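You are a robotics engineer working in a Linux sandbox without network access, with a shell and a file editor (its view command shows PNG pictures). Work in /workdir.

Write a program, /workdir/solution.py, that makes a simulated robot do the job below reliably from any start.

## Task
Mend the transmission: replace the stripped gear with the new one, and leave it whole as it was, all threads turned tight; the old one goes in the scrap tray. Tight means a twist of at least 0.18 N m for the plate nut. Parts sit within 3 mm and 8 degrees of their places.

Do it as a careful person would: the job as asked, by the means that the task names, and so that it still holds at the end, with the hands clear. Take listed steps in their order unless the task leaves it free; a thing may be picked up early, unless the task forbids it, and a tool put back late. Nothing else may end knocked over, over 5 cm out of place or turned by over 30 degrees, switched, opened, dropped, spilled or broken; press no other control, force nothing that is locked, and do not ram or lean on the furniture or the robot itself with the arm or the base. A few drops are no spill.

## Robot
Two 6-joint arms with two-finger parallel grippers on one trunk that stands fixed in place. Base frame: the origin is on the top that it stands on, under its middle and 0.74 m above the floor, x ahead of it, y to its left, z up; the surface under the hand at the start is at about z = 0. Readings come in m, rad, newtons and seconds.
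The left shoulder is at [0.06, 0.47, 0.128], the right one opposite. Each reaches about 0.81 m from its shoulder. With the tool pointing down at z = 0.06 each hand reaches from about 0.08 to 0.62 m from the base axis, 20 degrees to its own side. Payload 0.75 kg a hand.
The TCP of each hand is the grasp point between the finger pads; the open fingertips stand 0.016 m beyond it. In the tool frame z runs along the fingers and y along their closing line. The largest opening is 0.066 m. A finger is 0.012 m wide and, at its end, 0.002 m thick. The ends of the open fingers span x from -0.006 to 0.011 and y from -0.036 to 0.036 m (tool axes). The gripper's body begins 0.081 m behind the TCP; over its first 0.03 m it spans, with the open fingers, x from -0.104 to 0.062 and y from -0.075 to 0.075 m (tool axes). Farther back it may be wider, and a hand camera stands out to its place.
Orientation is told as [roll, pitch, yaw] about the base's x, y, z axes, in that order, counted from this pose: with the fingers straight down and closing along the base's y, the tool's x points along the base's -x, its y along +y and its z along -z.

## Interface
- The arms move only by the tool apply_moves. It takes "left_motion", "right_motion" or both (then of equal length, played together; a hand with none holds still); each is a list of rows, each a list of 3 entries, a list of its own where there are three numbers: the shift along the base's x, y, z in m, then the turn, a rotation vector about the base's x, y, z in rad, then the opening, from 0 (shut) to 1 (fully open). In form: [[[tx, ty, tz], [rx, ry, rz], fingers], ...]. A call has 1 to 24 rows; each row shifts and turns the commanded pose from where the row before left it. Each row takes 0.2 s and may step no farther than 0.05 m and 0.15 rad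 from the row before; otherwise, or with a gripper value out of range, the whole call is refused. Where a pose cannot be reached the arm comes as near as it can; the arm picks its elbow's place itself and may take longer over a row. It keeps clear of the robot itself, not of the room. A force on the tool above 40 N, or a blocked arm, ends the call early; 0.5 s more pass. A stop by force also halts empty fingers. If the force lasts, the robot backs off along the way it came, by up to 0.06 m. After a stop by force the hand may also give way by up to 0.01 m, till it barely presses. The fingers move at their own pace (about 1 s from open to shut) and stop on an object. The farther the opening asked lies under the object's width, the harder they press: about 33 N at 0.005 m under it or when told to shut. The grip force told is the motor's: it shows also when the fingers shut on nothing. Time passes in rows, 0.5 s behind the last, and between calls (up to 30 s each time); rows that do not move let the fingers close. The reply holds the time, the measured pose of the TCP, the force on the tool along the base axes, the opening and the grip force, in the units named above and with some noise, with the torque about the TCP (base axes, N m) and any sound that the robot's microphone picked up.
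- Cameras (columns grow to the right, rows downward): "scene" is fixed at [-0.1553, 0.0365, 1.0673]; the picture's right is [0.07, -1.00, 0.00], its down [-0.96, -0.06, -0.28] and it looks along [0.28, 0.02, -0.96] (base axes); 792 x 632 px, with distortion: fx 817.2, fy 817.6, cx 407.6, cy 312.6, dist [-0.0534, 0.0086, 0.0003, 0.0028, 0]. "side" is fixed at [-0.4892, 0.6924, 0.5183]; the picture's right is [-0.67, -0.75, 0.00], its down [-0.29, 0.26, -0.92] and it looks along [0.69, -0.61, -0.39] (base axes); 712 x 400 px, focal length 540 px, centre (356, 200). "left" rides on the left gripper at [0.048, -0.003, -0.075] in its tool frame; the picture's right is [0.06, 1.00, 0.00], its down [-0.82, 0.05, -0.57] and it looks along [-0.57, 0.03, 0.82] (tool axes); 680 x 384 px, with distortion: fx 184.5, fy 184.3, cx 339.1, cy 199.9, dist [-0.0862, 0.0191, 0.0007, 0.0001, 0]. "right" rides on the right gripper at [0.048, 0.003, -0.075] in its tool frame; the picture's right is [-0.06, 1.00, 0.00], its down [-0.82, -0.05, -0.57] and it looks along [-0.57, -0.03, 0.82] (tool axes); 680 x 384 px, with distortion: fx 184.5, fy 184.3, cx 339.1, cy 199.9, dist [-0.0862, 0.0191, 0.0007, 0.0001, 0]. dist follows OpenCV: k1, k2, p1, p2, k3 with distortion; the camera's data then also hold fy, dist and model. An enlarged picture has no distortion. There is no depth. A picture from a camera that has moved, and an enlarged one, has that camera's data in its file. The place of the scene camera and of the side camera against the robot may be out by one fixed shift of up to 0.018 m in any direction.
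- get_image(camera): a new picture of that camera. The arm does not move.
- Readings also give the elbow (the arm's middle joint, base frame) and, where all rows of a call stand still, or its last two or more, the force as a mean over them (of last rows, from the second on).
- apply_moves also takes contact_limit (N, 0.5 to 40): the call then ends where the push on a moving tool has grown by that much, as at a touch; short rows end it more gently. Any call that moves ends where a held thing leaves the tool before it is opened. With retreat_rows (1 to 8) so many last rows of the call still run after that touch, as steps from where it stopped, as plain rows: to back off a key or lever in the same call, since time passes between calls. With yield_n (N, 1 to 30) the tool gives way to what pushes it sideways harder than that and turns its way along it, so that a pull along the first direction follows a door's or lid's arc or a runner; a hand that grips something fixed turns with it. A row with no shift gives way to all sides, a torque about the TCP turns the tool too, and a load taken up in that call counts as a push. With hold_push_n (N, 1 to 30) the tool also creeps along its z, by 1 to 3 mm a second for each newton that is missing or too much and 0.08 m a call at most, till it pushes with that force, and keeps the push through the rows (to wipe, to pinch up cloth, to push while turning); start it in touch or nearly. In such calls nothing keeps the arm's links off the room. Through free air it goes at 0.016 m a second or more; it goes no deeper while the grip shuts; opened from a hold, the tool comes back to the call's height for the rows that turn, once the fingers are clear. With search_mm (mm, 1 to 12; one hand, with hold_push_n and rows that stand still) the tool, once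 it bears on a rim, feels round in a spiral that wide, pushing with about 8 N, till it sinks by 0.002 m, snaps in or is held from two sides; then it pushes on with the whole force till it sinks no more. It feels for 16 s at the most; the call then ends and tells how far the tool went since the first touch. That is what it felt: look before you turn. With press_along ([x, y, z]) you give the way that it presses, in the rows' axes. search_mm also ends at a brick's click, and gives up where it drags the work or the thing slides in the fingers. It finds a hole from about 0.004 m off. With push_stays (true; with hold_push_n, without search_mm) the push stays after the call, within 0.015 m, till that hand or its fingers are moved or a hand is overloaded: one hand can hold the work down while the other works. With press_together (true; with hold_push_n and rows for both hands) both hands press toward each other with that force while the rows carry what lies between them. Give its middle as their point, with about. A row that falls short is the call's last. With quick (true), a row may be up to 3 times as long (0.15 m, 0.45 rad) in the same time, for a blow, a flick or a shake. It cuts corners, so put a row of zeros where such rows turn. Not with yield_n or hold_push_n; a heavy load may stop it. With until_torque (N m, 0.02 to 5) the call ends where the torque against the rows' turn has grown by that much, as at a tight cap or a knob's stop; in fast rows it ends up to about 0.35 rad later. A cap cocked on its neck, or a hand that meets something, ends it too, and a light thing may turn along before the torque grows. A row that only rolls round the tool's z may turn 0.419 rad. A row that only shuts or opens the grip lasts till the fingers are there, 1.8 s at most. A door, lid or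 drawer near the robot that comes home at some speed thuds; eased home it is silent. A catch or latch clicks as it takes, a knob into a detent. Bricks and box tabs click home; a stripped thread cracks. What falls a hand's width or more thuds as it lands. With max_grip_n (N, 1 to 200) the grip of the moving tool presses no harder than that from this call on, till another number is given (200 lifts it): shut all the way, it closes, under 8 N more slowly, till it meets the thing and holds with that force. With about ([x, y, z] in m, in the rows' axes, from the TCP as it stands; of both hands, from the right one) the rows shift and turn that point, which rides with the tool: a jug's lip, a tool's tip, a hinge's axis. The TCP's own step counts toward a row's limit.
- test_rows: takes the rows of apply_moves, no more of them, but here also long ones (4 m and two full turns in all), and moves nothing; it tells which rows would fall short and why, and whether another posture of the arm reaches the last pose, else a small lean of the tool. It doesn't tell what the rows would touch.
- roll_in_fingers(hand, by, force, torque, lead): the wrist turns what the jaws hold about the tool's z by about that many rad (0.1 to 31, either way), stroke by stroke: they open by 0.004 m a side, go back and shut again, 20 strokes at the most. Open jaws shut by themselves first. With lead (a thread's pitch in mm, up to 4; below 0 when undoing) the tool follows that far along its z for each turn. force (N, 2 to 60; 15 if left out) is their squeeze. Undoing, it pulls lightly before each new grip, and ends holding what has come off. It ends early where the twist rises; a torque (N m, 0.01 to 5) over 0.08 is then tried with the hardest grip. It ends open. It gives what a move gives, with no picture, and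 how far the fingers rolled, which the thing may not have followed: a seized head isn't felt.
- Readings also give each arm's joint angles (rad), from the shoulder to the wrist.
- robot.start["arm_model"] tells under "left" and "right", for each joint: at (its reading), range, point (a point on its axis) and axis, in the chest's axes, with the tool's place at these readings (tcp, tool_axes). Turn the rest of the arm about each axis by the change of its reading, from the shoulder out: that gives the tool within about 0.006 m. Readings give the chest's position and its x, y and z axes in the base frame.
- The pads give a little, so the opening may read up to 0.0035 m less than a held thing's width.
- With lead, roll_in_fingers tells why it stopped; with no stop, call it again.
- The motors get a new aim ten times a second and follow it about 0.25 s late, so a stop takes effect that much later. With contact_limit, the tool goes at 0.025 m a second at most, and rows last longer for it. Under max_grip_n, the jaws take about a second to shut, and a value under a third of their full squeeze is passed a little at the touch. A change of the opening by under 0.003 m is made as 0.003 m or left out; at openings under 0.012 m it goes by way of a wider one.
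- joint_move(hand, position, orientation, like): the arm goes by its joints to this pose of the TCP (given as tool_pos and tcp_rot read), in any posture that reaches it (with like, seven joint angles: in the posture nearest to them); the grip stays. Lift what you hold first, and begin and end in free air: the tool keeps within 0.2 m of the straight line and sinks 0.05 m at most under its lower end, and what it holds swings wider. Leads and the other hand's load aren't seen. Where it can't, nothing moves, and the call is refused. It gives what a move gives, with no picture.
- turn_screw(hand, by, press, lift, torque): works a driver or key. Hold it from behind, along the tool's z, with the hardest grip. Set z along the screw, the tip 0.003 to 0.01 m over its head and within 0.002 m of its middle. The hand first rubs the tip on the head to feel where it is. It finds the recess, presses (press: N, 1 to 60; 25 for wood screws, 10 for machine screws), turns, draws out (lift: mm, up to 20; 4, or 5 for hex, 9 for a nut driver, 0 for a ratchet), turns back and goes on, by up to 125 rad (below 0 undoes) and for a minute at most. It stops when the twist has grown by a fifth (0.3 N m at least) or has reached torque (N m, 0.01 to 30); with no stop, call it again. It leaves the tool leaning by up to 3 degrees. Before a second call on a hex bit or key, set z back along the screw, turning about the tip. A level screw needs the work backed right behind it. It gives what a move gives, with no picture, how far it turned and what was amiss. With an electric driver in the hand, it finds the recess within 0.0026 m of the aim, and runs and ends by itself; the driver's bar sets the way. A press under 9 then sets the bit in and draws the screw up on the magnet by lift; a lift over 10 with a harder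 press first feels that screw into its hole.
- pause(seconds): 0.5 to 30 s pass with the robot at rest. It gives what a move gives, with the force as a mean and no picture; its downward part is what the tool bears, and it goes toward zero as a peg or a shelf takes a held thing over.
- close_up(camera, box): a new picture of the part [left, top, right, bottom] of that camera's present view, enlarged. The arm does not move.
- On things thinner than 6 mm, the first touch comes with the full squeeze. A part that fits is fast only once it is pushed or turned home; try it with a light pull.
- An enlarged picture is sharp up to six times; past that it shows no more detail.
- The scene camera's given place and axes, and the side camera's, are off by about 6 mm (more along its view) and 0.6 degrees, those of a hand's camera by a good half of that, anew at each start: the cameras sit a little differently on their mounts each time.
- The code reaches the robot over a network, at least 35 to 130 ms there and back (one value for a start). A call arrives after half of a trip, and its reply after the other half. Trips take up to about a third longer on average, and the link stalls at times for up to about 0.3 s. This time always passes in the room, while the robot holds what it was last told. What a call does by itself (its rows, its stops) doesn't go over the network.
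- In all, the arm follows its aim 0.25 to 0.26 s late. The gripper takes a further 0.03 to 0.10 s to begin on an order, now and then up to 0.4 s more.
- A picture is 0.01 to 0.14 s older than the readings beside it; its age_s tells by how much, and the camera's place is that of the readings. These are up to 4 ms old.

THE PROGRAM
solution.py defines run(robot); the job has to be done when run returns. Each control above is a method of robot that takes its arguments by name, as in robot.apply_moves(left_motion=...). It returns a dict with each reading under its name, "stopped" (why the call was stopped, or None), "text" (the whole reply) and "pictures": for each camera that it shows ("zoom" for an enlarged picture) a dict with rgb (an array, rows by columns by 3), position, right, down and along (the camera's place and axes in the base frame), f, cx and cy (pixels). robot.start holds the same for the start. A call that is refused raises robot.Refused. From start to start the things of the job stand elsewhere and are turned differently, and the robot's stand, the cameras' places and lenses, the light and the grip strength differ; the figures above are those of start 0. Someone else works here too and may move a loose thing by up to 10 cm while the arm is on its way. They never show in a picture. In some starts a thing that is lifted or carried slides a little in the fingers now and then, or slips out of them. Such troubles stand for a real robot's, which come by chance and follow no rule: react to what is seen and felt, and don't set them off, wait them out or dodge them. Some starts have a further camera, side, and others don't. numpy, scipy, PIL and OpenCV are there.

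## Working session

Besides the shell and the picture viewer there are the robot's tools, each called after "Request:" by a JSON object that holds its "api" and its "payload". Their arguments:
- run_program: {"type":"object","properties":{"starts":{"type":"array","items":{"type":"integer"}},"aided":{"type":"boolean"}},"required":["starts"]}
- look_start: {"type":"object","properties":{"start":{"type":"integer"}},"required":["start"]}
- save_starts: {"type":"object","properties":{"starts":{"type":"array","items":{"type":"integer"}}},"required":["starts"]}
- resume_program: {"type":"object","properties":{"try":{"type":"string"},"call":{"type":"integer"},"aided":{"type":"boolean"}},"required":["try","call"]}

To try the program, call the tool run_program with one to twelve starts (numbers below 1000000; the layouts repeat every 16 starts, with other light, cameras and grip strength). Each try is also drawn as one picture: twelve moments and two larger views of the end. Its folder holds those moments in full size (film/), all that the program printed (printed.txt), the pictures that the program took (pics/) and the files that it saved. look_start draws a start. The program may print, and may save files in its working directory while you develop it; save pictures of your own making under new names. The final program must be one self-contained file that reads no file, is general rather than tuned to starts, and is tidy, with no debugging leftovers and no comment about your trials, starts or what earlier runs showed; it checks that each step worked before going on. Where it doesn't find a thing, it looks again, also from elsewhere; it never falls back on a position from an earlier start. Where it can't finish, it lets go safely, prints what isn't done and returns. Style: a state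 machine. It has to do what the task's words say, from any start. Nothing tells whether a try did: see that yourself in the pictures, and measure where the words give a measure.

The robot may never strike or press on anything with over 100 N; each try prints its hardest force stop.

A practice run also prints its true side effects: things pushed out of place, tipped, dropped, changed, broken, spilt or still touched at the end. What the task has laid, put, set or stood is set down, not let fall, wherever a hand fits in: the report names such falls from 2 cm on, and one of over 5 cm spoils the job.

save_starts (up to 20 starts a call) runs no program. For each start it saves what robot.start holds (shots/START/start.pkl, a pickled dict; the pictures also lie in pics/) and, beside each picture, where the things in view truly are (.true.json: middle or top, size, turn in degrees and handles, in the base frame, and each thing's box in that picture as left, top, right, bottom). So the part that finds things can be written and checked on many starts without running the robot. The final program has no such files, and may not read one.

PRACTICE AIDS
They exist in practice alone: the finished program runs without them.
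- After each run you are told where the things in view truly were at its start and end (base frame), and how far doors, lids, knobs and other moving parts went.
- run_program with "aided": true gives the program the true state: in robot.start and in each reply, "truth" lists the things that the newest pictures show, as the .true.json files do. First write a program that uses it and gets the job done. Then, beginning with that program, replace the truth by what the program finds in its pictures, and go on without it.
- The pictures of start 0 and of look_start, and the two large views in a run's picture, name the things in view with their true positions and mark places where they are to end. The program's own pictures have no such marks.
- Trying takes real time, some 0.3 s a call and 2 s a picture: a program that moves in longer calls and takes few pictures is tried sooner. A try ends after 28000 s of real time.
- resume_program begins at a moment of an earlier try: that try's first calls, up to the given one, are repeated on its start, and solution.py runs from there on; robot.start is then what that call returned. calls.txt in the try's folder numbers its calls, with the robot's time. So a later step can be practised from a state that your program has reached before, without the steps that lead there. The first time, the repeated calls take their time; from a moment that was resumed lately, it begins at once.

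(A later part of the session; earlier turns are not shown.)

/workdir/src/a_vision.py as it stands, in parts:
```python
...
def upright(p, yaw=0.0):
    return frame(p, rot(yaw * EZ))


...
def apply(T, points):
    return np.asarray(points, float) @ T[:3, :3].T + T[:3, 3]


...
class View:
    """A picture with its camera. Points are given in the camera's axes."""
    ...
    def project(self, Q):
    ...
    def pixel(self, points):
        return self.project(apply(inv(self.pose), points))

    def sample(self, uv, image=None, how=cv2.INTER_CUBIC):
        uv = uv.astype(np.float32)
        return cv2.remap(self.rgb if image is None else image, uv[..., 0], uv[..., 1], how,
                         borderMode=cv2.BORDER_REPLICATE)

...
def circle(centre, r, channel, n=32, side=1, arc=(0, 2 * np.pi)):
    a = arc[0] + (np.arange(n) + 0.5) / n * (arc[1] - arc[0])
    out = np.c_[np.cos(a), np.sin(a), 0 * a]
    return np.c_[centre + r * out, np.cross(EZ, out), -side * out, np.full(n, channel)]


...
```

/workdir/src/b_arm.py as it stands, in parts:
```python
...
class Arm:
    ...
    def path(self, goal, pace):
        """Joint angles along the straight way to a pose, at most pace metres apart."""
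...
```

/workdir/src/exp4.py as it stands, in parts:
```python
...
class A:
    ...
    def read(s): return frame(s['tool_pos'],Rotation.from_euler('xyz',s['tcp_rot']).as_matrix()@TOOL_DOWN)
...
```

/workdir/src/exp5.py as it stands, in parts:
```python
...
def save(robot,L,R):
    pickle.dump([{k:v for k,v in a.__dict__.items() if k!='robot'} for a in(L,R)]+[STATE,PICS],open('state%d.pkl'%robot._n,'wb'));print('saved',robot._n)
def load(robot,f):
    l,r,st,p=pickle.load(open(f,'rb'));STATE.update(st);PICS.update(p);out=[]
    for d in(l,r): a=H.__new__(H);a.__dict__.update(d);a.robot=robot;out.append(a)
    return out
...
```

```bash
cd /workdir; ls runs/010_start1 runs/010_start1/pics | head -120; cat > src/show.py <<'E'
import pickle,sys,numpy as np
from PIL import Image, ImageDraw
def sheet_imgs(ims,labels,out,cols=2,w=None):
    ims=[Image.fromarray(np.uint8(i)) if not isinstance(i,Image.Image) else i for i in ims]
    if w: ims=[i.resize((w,int(i.height*w/i.width)),Image.LANCZOS) for i in ims]
    W=max(i.width for i in ims);rows=[ims[i:i+cols] for i in range(0,len(ims),cols)]
    H=[max(i.height for i in r) for r in rows]
    S=Image.new('RGB',(W*cols,sum(H)));y=0;k=0
    for r,h in zip(rows,H):
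        for j,i in enumerate(r):
            S.paste(i,(j*W,y));ImageDraw.Draw(S).text((j*W+3,y+2),str(labels[k]),fill=(255,255,0));k+=1
        y+=h
    S.save(out)
if __name__=='__main__':
    D=pickle.load(open(sys.argv[1]+'/data.pkl','rb'))
    if len(sys.argv)==2:
        print([(i,d['tag'],d['side'][0]) for i,d in enumerate(D)])
    else:
        idx=[int(a) for a in sys.argv[4:]]
        sheet_imgs([D[i]['pic']['rgb'] for i in idx],['%d %s %s'%(i,D[i]['tag'],D[i]['side']) for i in idx],'/tmp/s.png',int(sys.argv[2]),int(sys.argv[3]) or None)
E
python3 src/show.py runs/009_start1; python3 src/show.py runs/010_start1; tail -5 runs/010_start1/calls.txt | cut -c1-200
```

```text
runs/010_start1:
calls.txt
data.pkl
film
film.png
log.txt
pics
printed.txt
solution.py
state129.pkl
state179.pkl
state223.pkl
state254.pkl
state41.pkl

runs/010_start1/pics:
298_zoom.json
298_zoom.png
302_zoom.json
302_zoom.png
303_zoom.json
303_zoom.png
306_zoom.json
306_zoom.png
307_zoom.json
307_zoom.png
310_zoom.json
310_zoom.png
311_zoom.json
311_zoom.png
314_zoom.json
314_zoom.png
319_zoom.json
319_zoom.png
321_zoom.json
321_zoom.png
322_zoom.json
322_zoom.png
327_zoom.json
327_zoom.png
328_zoom.json
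328_zoom.png
329_zoom.json
329_zoom.png
336_zoom.json
336_zoom.png
338_zoom.json
338_zoom.png
340_zoom.json
340_zoom.png
343_zoom.json
343_zoom.png
344_zoom.json
344_zoom.png
348_zoom.json
348_zoom.png
349_zoom.json
349_zoom.png
352_zoom.json
352_zoom.png
353_zoom.json
353_zoom.png
356_zoom.json
356_zoom.png
357_zoom.json
357_zoom.png
360_zoom.json
360_zoom.png
361_zoom.json
361_zoom.png
362_zoom.json
362_zoom.png
363_zoom.json
363_zoom.png
366_zoom.json
366_zoom.png
367_zoom.json
367_zoom.png
370_zoom.json
370_zoom.png
373_zoom.json
373_zoom.png
376_zoom.json
376_zoom.png
377_zoom.json
377_zoom.png
381_zoom.json
381_zoom.png
382_zoom.json
382_zoom.png
383_zoom.json
383_zoom.png
389_zoom.json
389_zoom.png
391_zoom.json
391_zoom.png
393_zoom.json
393_zoom.png
397_zoom.json
397_zoom.png
398_zoom.json
398_zoom.png
401_zoom.json
401_zoom.png
405_zoom.json
405_zoom.png
407_zoom.json
407_zoom.png
408_zoom.json
408_zoom.png
412_zoom.json
412_zoom.png
413_zoom.json
413_zoom.png
414_zoom.json
414_zoom.png
428_zoom.json
428_zoom.png
430_zoom.json
430_zoom.png
[(0, 'finger', 'l'), (1, 'survey', 'l'), (2, 'survey mid', 'l'), (3, 'survey', 'l'), (4, 'survey mid', 'l'), (5, 'survey', 'l'), (6, 'survey mid', 'l'), (7, 'survey', 'l'), (8, 'survey mid', 'l'), (9, 'nut1 above', 'l'), (10, 'nut1 above zoom', 'l'), (11, 'nut1 near', 'l'), (12, 'nut1 at', 'l'), (13, 'nut1 pulled', 's'), (14, 'nut1 pulled', 's'), (15, 'nut1 pulled', 's'), (16, 'nut1 pulled', 's'), (17, 'nut1 gripped', 'l'), (18, 'nut1 gripped', 's'), (19, 'nut1 held', 'l'), (20, 'nut1 held wide', 'l'), (21, 'nut1 off', 's'), (22, 'nut1 laid', 'l'), (23, 'nut1 lying', 'l'), (24, 'nut1 lying wide', 'l'), (25, 'finger', 'r'), (26, 'survey', 'r'), (27, 'survey mid', 'r'), (28, 'survey', 'r'), (29, 'survey mid', 'r'), (30, 'survey',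 'r'), (31, 'survey mid', 'r'), (32, 'survey', 'r'), (33, 'survey mid', 'r'), (34, 'keeper above', 'r'), (35, 'keeper above zoom', 'r'), (36, 'keeper near', 'r'), (37, 'keeper at', 'r'), (38, 'keeper gripped', 'r'), (39, 'keeper gripped', 's'), (40, 'keeper held', 'r'), (41, 'keeper held wide', 'r'), (42, 'keeper off', 's'), (43, 'keeper laid', 'r'), (44, 'keeper lying', 'r'), (45, 'keeper lying wide', 'r'), (46, 'pulley above', 'r'), (47, 'pulley above zoom', 'r'), (48, 'pulley near', 'r'), (49, 'pulley at', 'r'), (50, 'pulley gripped', 'r'), (51, 'pulley gripped', 's'), (52, 'pulley held', 'r'), (53, 'pulley held wide', 'r'), (54, 'pulley off', 's'), (55, 'pulley laid', 'r'), (56, 'pulley lying', 'r'), (57, 'pulley lying wide', 'r'), (58, 'nut_1 above', 'r'), (59, 'nut_1 above zoom', 'r'), (60, 'nut_1 near', 'r'), (61, 'nut_1 at', 'r'), (62, 'nut_1 pulled', 's'), (63, 'nut_1 pulled', 's'), (64, 'nut_1 pulled', 's'), (65, 'nut_1 pulled', 's'), (66, 'nut_1 pulled', 's'), (67, 'nut_1 gripped', 'r'), (68, 'nut_1 gripped', 's'), (69, 'nut_1 held', 'r'), (70, 'nut_1 held wide', 'r'), (71, 'nut_1 off', 's'), (72, 'nut_1 laid', 'r'), (73, 'nut_1 lying', 'r'), (74, 'nut_1 lying wide', 'r')]
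[(0, 'bare plate', 'r'), (1, 'bare plate mid', 'r'), (2, 'bare plate', 'r'), (3, 'bare plate mid', 'r'), (4, 'plate above', 'r'), (5, 'plate above zoom', 'r'), (6, 'plate near', 'r'), (7, 'plate at', 'r'), (8, 'plate gripped', 'r'), (9, 'plate gripped', 's'), (10, 'plate held', 'r'), (11, 'plate held wide', 'r'), (12, 'plate off', 's'), (13, 'plate laid', 'r'), (14, 'plate lying', 'r'), (15, 'plate lying wide', 'r'), (16, 'open', 'r'), (17, 'open mid', 'r'), (18, 'open', 'r'), (19, 'open mid', 'r'), (20, 'open', 'r'), (21, 'open mid', 'r'), (22, 'open', 'r'), (23, 'open mid', 'r'), (24, 'open', 'r'), (25, 'open mid', 'r'), (26, 'open', 's'), (27, 'open', 's'), (28, 'spacer above', 'r'), (29, 'spacer above zoom', 'r'), (30, 'spacer near', 'r'), (31, 'spacer at', 'r'), (32, 'spacer gripped', 'r'), (33, 'spacer gripped', 's'), (34, 'spacer held', 'r'), (35, 'spacer held wide', 'r'), (36, 'spacer off', 's'), (37, 'spacer laid', 'r'), (38, 'spacer lying', 'r'), (39, 'spacer lying wide', 'r'), (40, 'output above', 'r'), (41, 'output above zoom', 'r'), (42, 'output near', 'r'), (43, 'output at', 'r'), (44, 'output gripped', 'r'), (45, 'output gripped', 's'), (46, 'output held', 'r'), (47, 'output held wide', 'r'), (48, 'output off', 's'), (49, 'output laid', 'r'), (50, 'output lying', 'r'), (51, 'output lying wide', 'r'), (52, 'half', 'l'), (53, 'half mid', 'l'), (54, 'half', 'l'), (55, 'half mid', 'l'), (56, 'half', 'l'), (57, 'half mid', 'l'), (58, 'half', 'l'), (59, 'half mid', 'l'), (60, 'half', 'l'), (61, 'half mid', 'l'), (62, 'pinion above', 'l'), (63, 'pinion above zoom', 'l'), (64, 'pinion near', 'l'), (65, 'pinion at', 'l'), (66, 'pinion gripped', 'l'), (67, 'pinion gripped', 's'), (68, 'pinion held', 'l'), (69, 'pinion held wide', 'l'), (70, 'pinion off', 's'), (71,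 'pinion laid', 'l'), (72, 'pinion lying', 'l'), (73, 'pinion lying wide', 'l'), (74, 'old above', 'r'), (75, 'old above zoom', 'r'), (76, 'old near', 'r'), (77, 'old at', 'r'), (78, 'old gripped', 'r'), (79, 'old gripped', 's'), (80, 'old held', 'r'), (81, 'old held wide', 'r'), (82, 'old off', 's'), (83, 'old laid', 'r'), (84, 'old lying', 'r'), (85, 'old lying wide', 'r'), (86, 'empty', 'l'), (87, 'empty mid', 'l'), (88, 'empty', 'l'), (89, 'empty mid', 'l'), (90, 'empty', 'l'), (91, 'empty mid', 'l'), (92, 'empty', 'l'), (93, 'empty mid', 'l'), (94, 'empty', 'l'), (95, 'empty mid', 'l'), (96, 'empty', 'l'), (97, 'empty mid', 'l'), (98, 'empty', 'l'), (99, 'empty mid', 'l'), (100, 'empty', 's'), (101, 'empty', 's')]
512 500.8 s close_up
513 500.9 s close_up
514 502.0 s apply_moves
515 502.1 s close_up
516 502.1 s close_up
```

```bash
cd /workdir; python3 src/show.py runs/010_start1 2 700 4 10 11 15 16 17 26 27; cp /tmp/s.png /tmp/s1.png; python3 src/show.py runs/010_start1 2 700 86 87 93 95 97 99 100 101; cp /tmp/s.png /tmp/s2.png
```

```text
(no output)
```

View /tmp/s1.png

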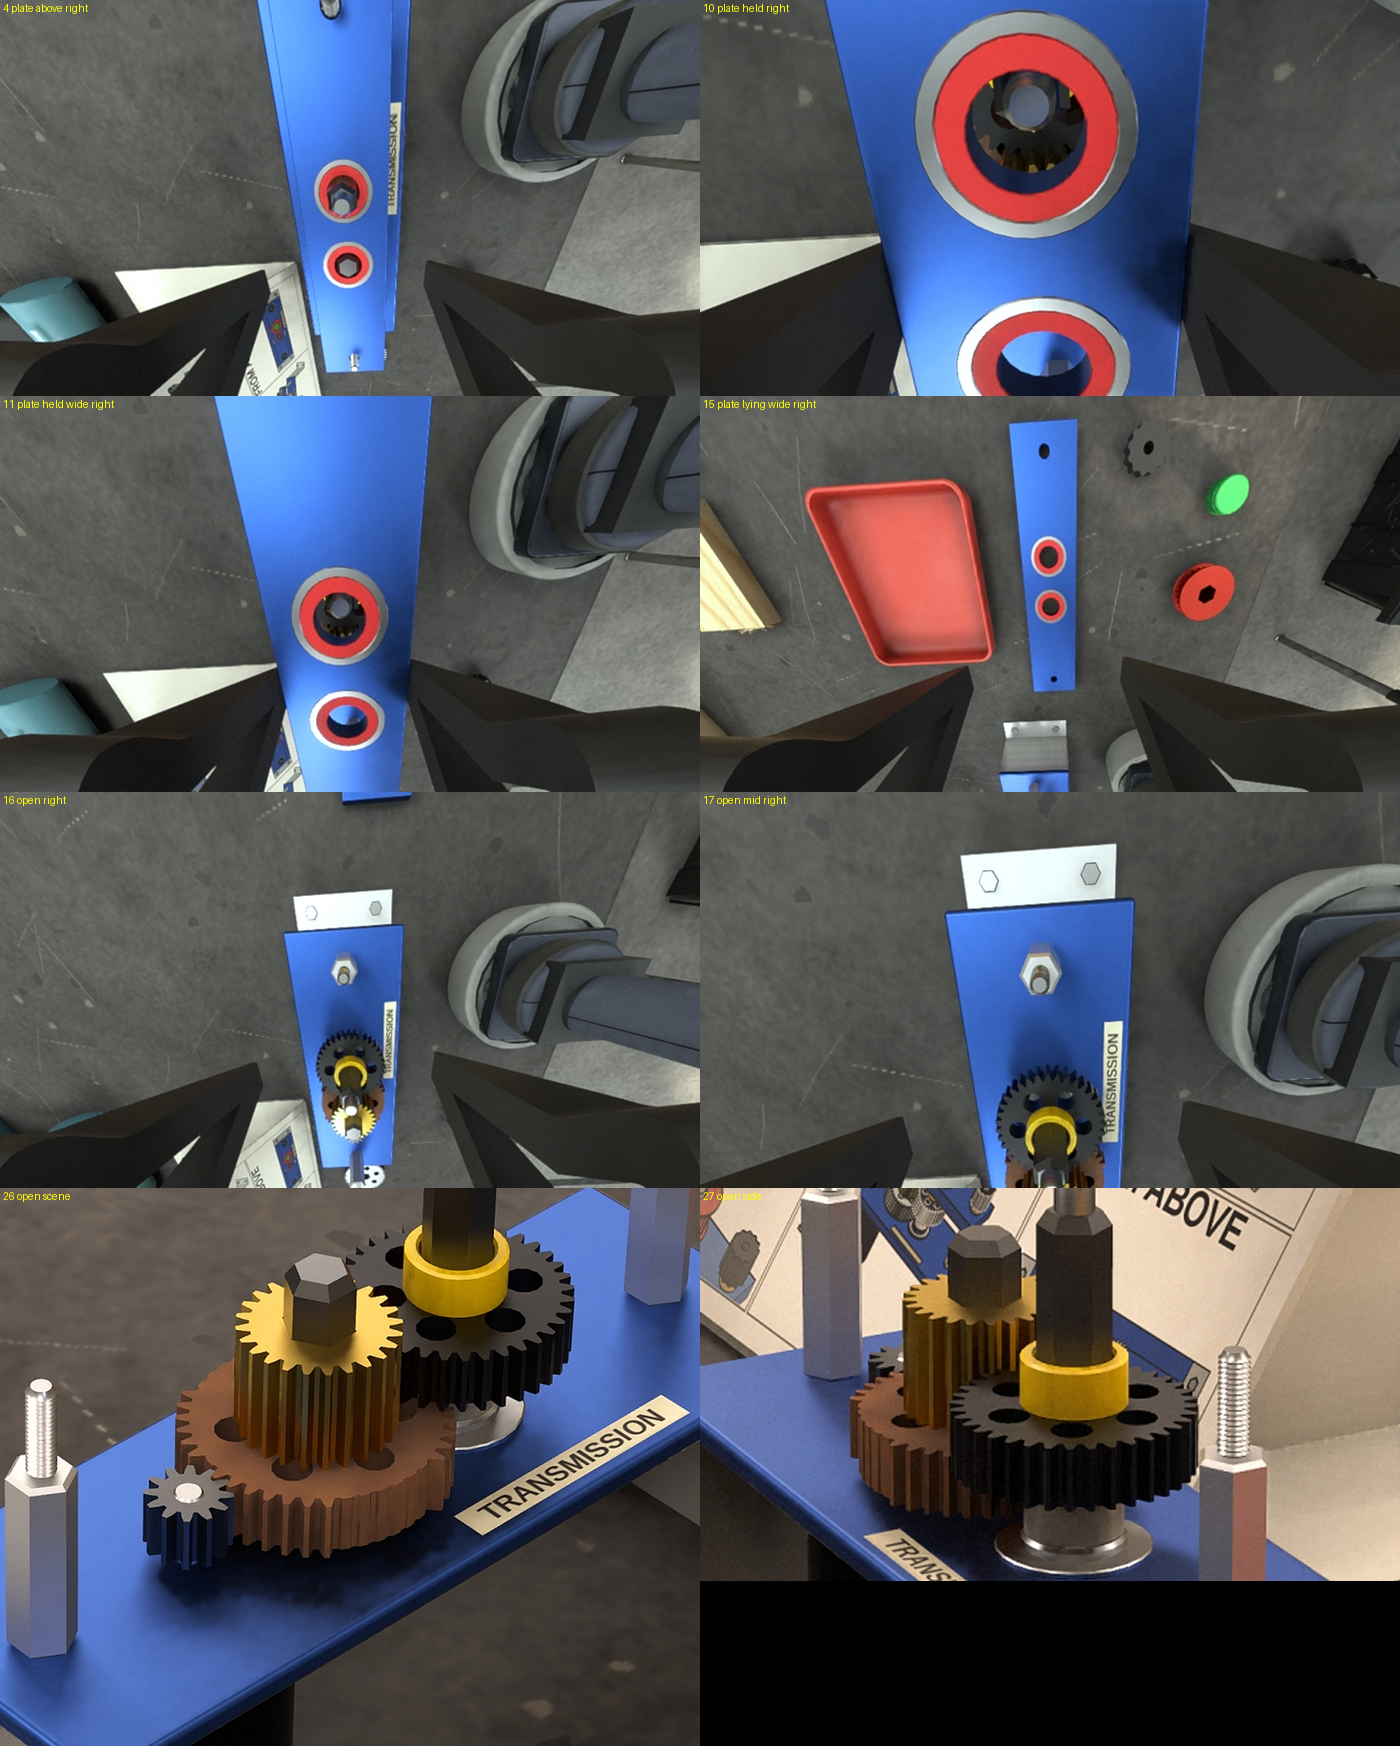

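View /tmp/s2.png

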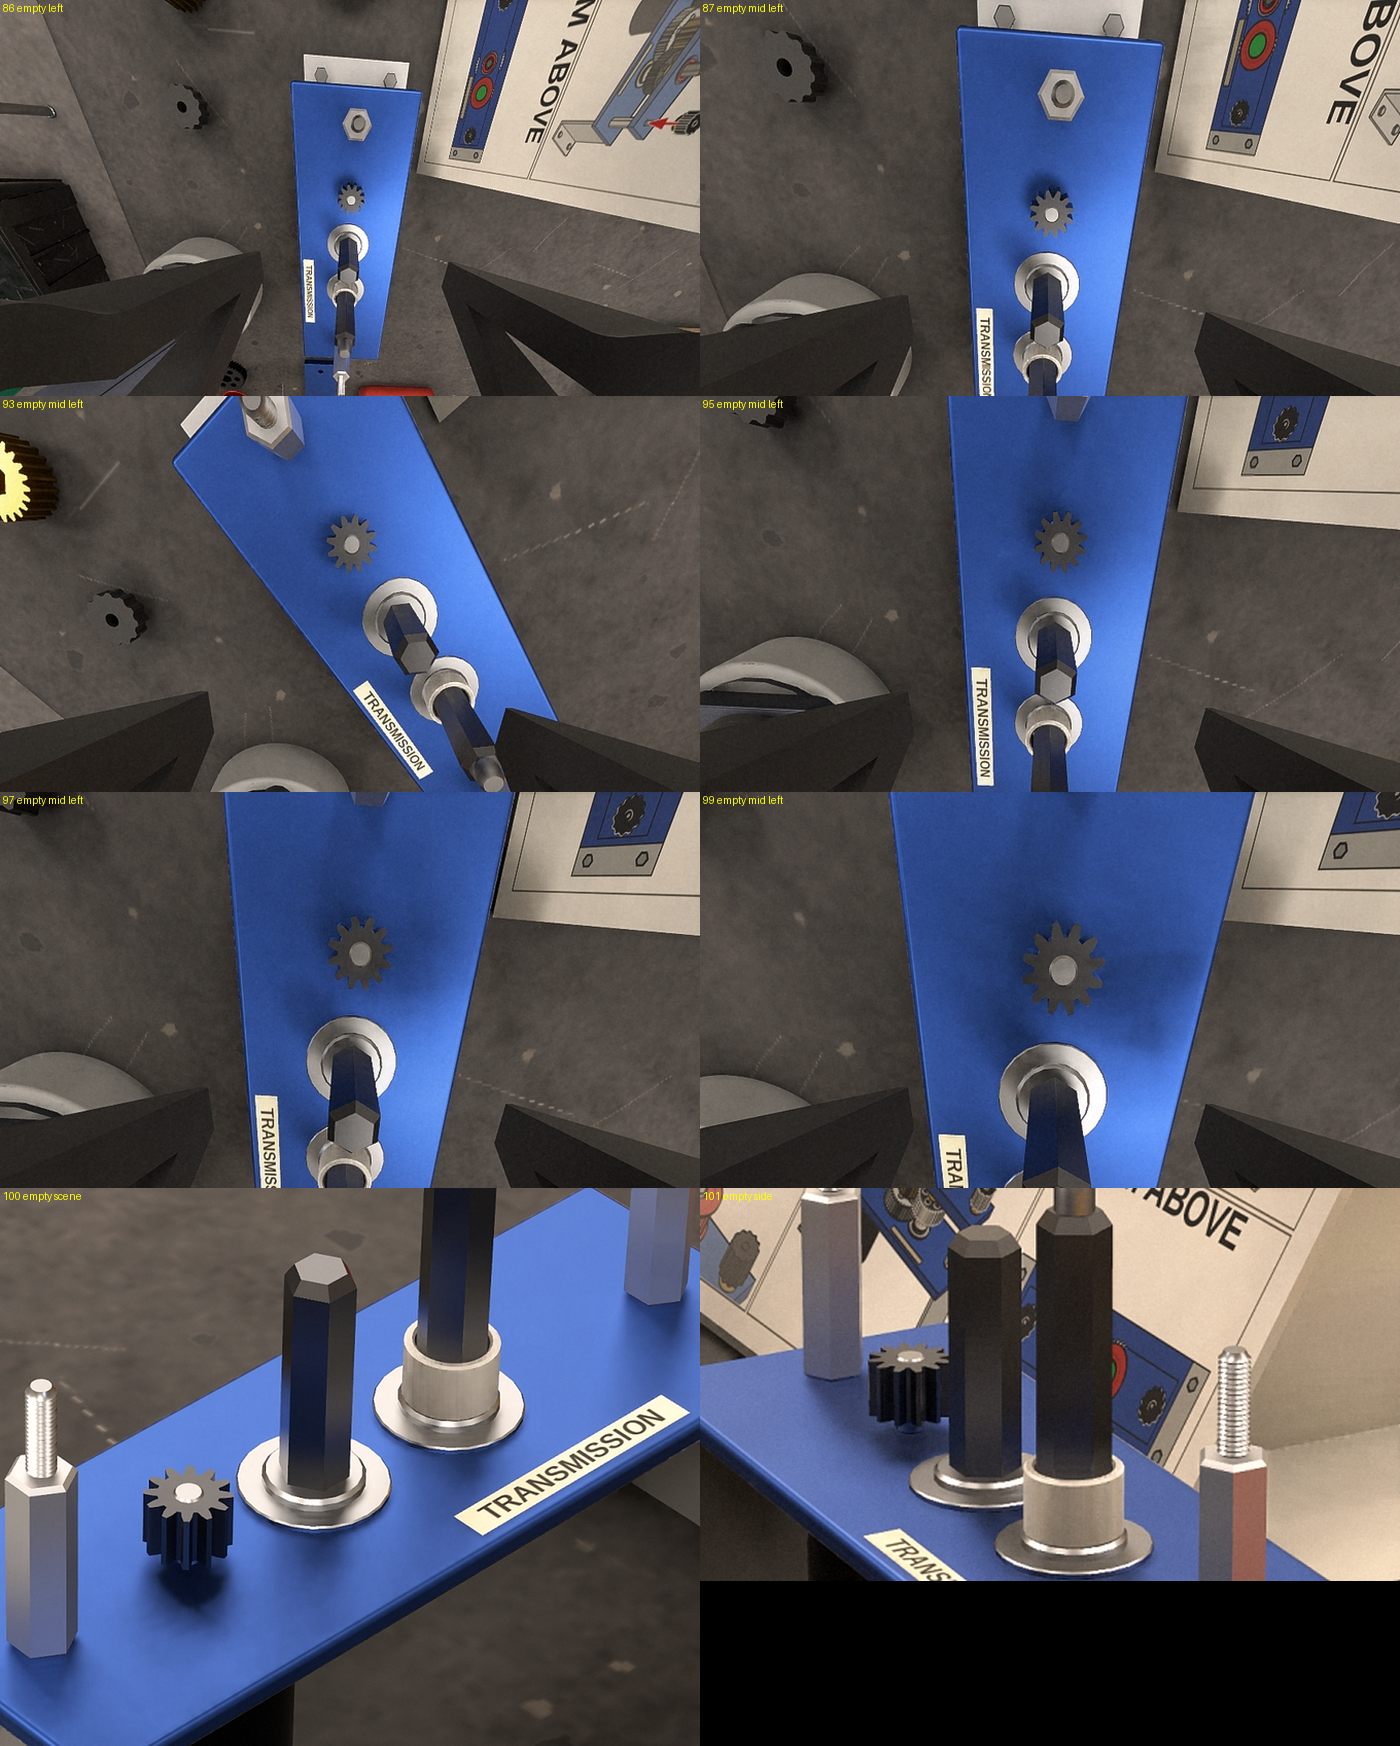

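```bash
cd /workdir; python3 src/show.py runs/010_start1 2 700 29 34 41 46 63 68 75 80; cp /tmp/s.png /tmp/s1.png; python3 src/show.py runs/009_start1 2 700 19 23 40 44 47 52 56 69; cp /tmp/s.png /tmp/s2.png
```

```text
(no output)
```

View /tmp/s1.png

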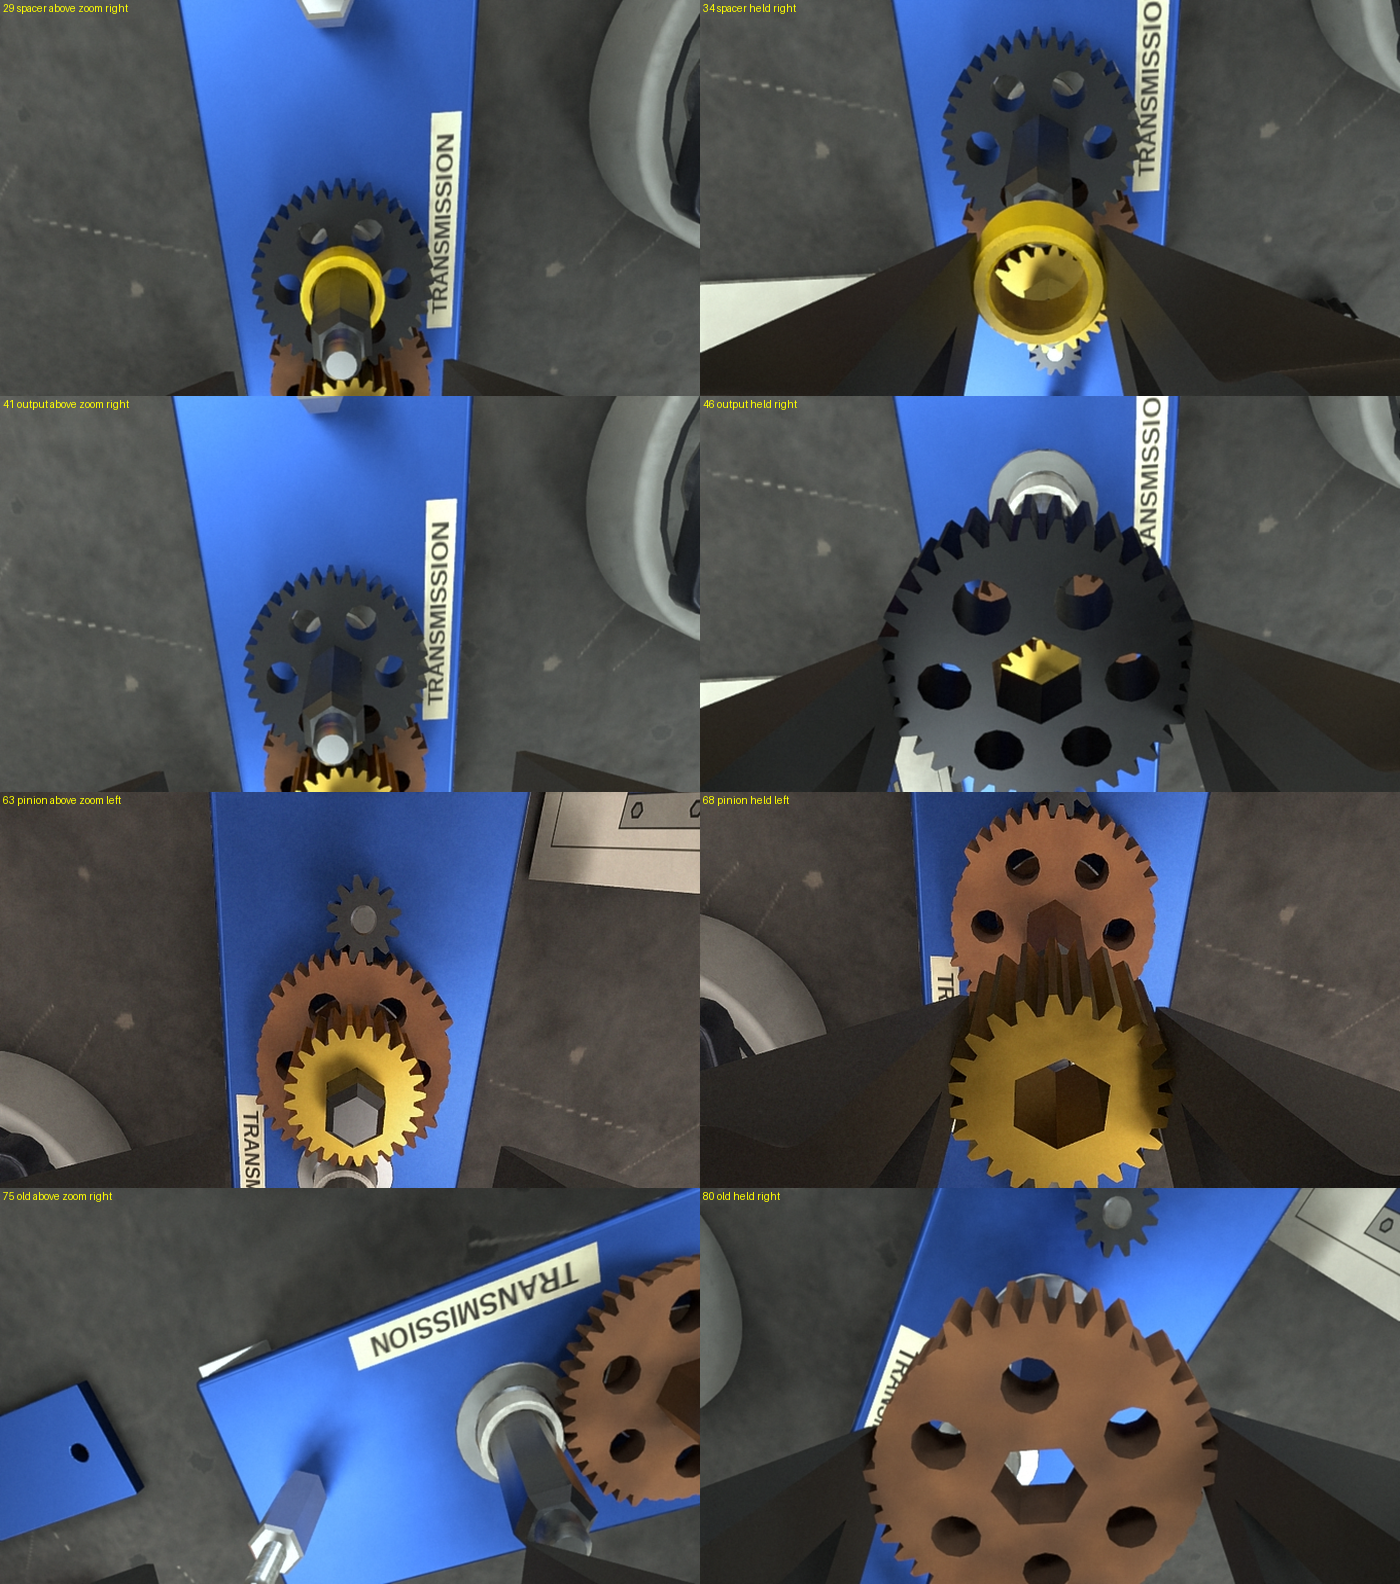

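View /tmp/s2.png

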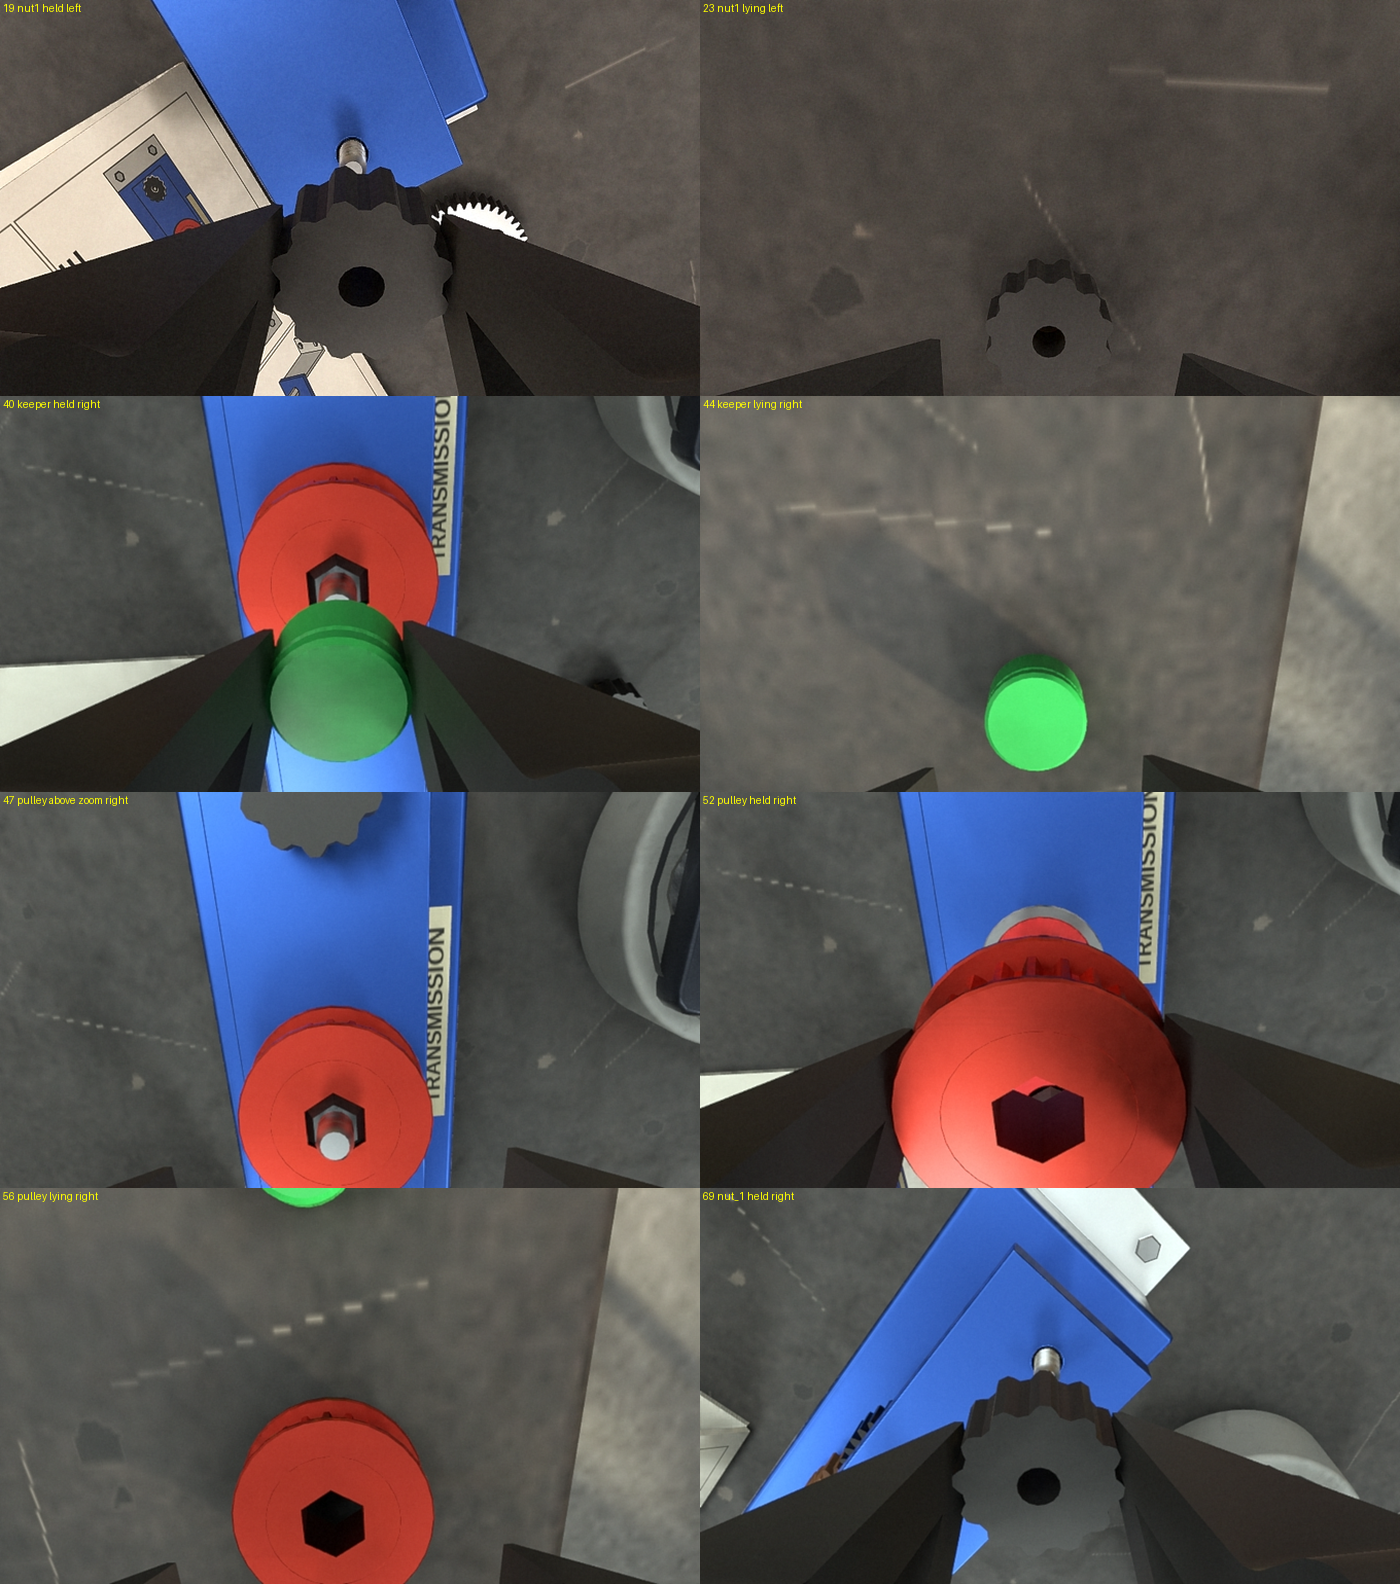

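```bash
cd /workdir; cat > src/off.py <<'E'
import pickle,sys,json
sys.path.insert(0,'/workdir/src')
exec(open('/workdir/src/a_vision.py').read())
from show import sheet_imgs
np.set_printoptions(suppress=True,linewidth=200,precision=4)
RIG=upright([.14,.06,0])
def loadD(run): return pickle.load(open('/workdir/runs/%s/data.pkl'%run,'rb'))
def view_of(D,i):
    d=D[i];v=View(d['pic'])
    if 'true' in d:
        v.pose=d['true']@d['mount']
        for j in (i,i-1):
            if 'fit' in D[j] and np.allclose(D[j]['read'],d['read'],atol=3e-3): v.pose=D[j]['fit'];break
    return v
def rect(v,c,half,n=600,grid=True,gain=1.0):
    s=(np.arange(n)+.5)/n*2*half-half
    P=np.stack(np.broadcast_arrays(c[0]+s[None,:],c[1]-s[:,None],c[2]),-1)
    im=(255*(v.sample(v.pixel(P)).clip(0,255)/255)**(1/gain)).astype(np.uint8).copy()
    if grid:
        for r in np.arange(.005,half,.005): cv2.circle(im,(n//2*16-8,n//2*16-8),int(r/half*n/2*16),(0,255,0),1,cv2.LINE_AA,4)
    return im
def draw(v,pose,edges,good=None,up=1):
    im=cv2.resize(v.rgb.clip(0,255).astype(np.uint8),None,fx=up,fy=up,interpolation=cv2.INTER_CUBIC)
    uv=(v.project(apply(pose,edges[:,:3]))+.5)*up-.5
    for k,p in enumerate(uv):
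        if np.abs(p).max()<5000: cv2.circle(im,(int(p[0]*16),int(p[1]*16)),18,(0,255,0) if good is None or good[k] else (255,0,255),-1,cv2.LINE_AA,4)
    return im
E
cat > /tmp/t.py <<'E'
exec(open('/workdir/src/off.py').read())
D=loadD('010_start1');A=loadD('009_start1')
L=[(D,41,[.14,.0358,.096],.028,2),(D,63,[.14,.0738,.106],.02,1),(D,57,[.14,.0738,.083],.03,1),(D,97,[.14,.106,.082],.012,1.5),(D,97,[.14,.0738,.12],.012,1.5),(D,87,[.14,.146,.108],.012,1),(D,29,[.14,.0358,.107],.015,1),(A,47,[.14,.0358,.1353],.025,1),(A,10,[.14,.146,.137],.016,2)]
sheet_imgs([rect(view_of(d,i),c,h,500,gain=g) for d,i,c,h,g in L],[str(l[1:]) for l in L],'/tmp/s.png',3)
print(D[41]['pic']['rgb'].shape,D[41]['pic']['f'])
E
python3 /tmp/t.py
```

```text
(385, 680, 3) 575.0
```

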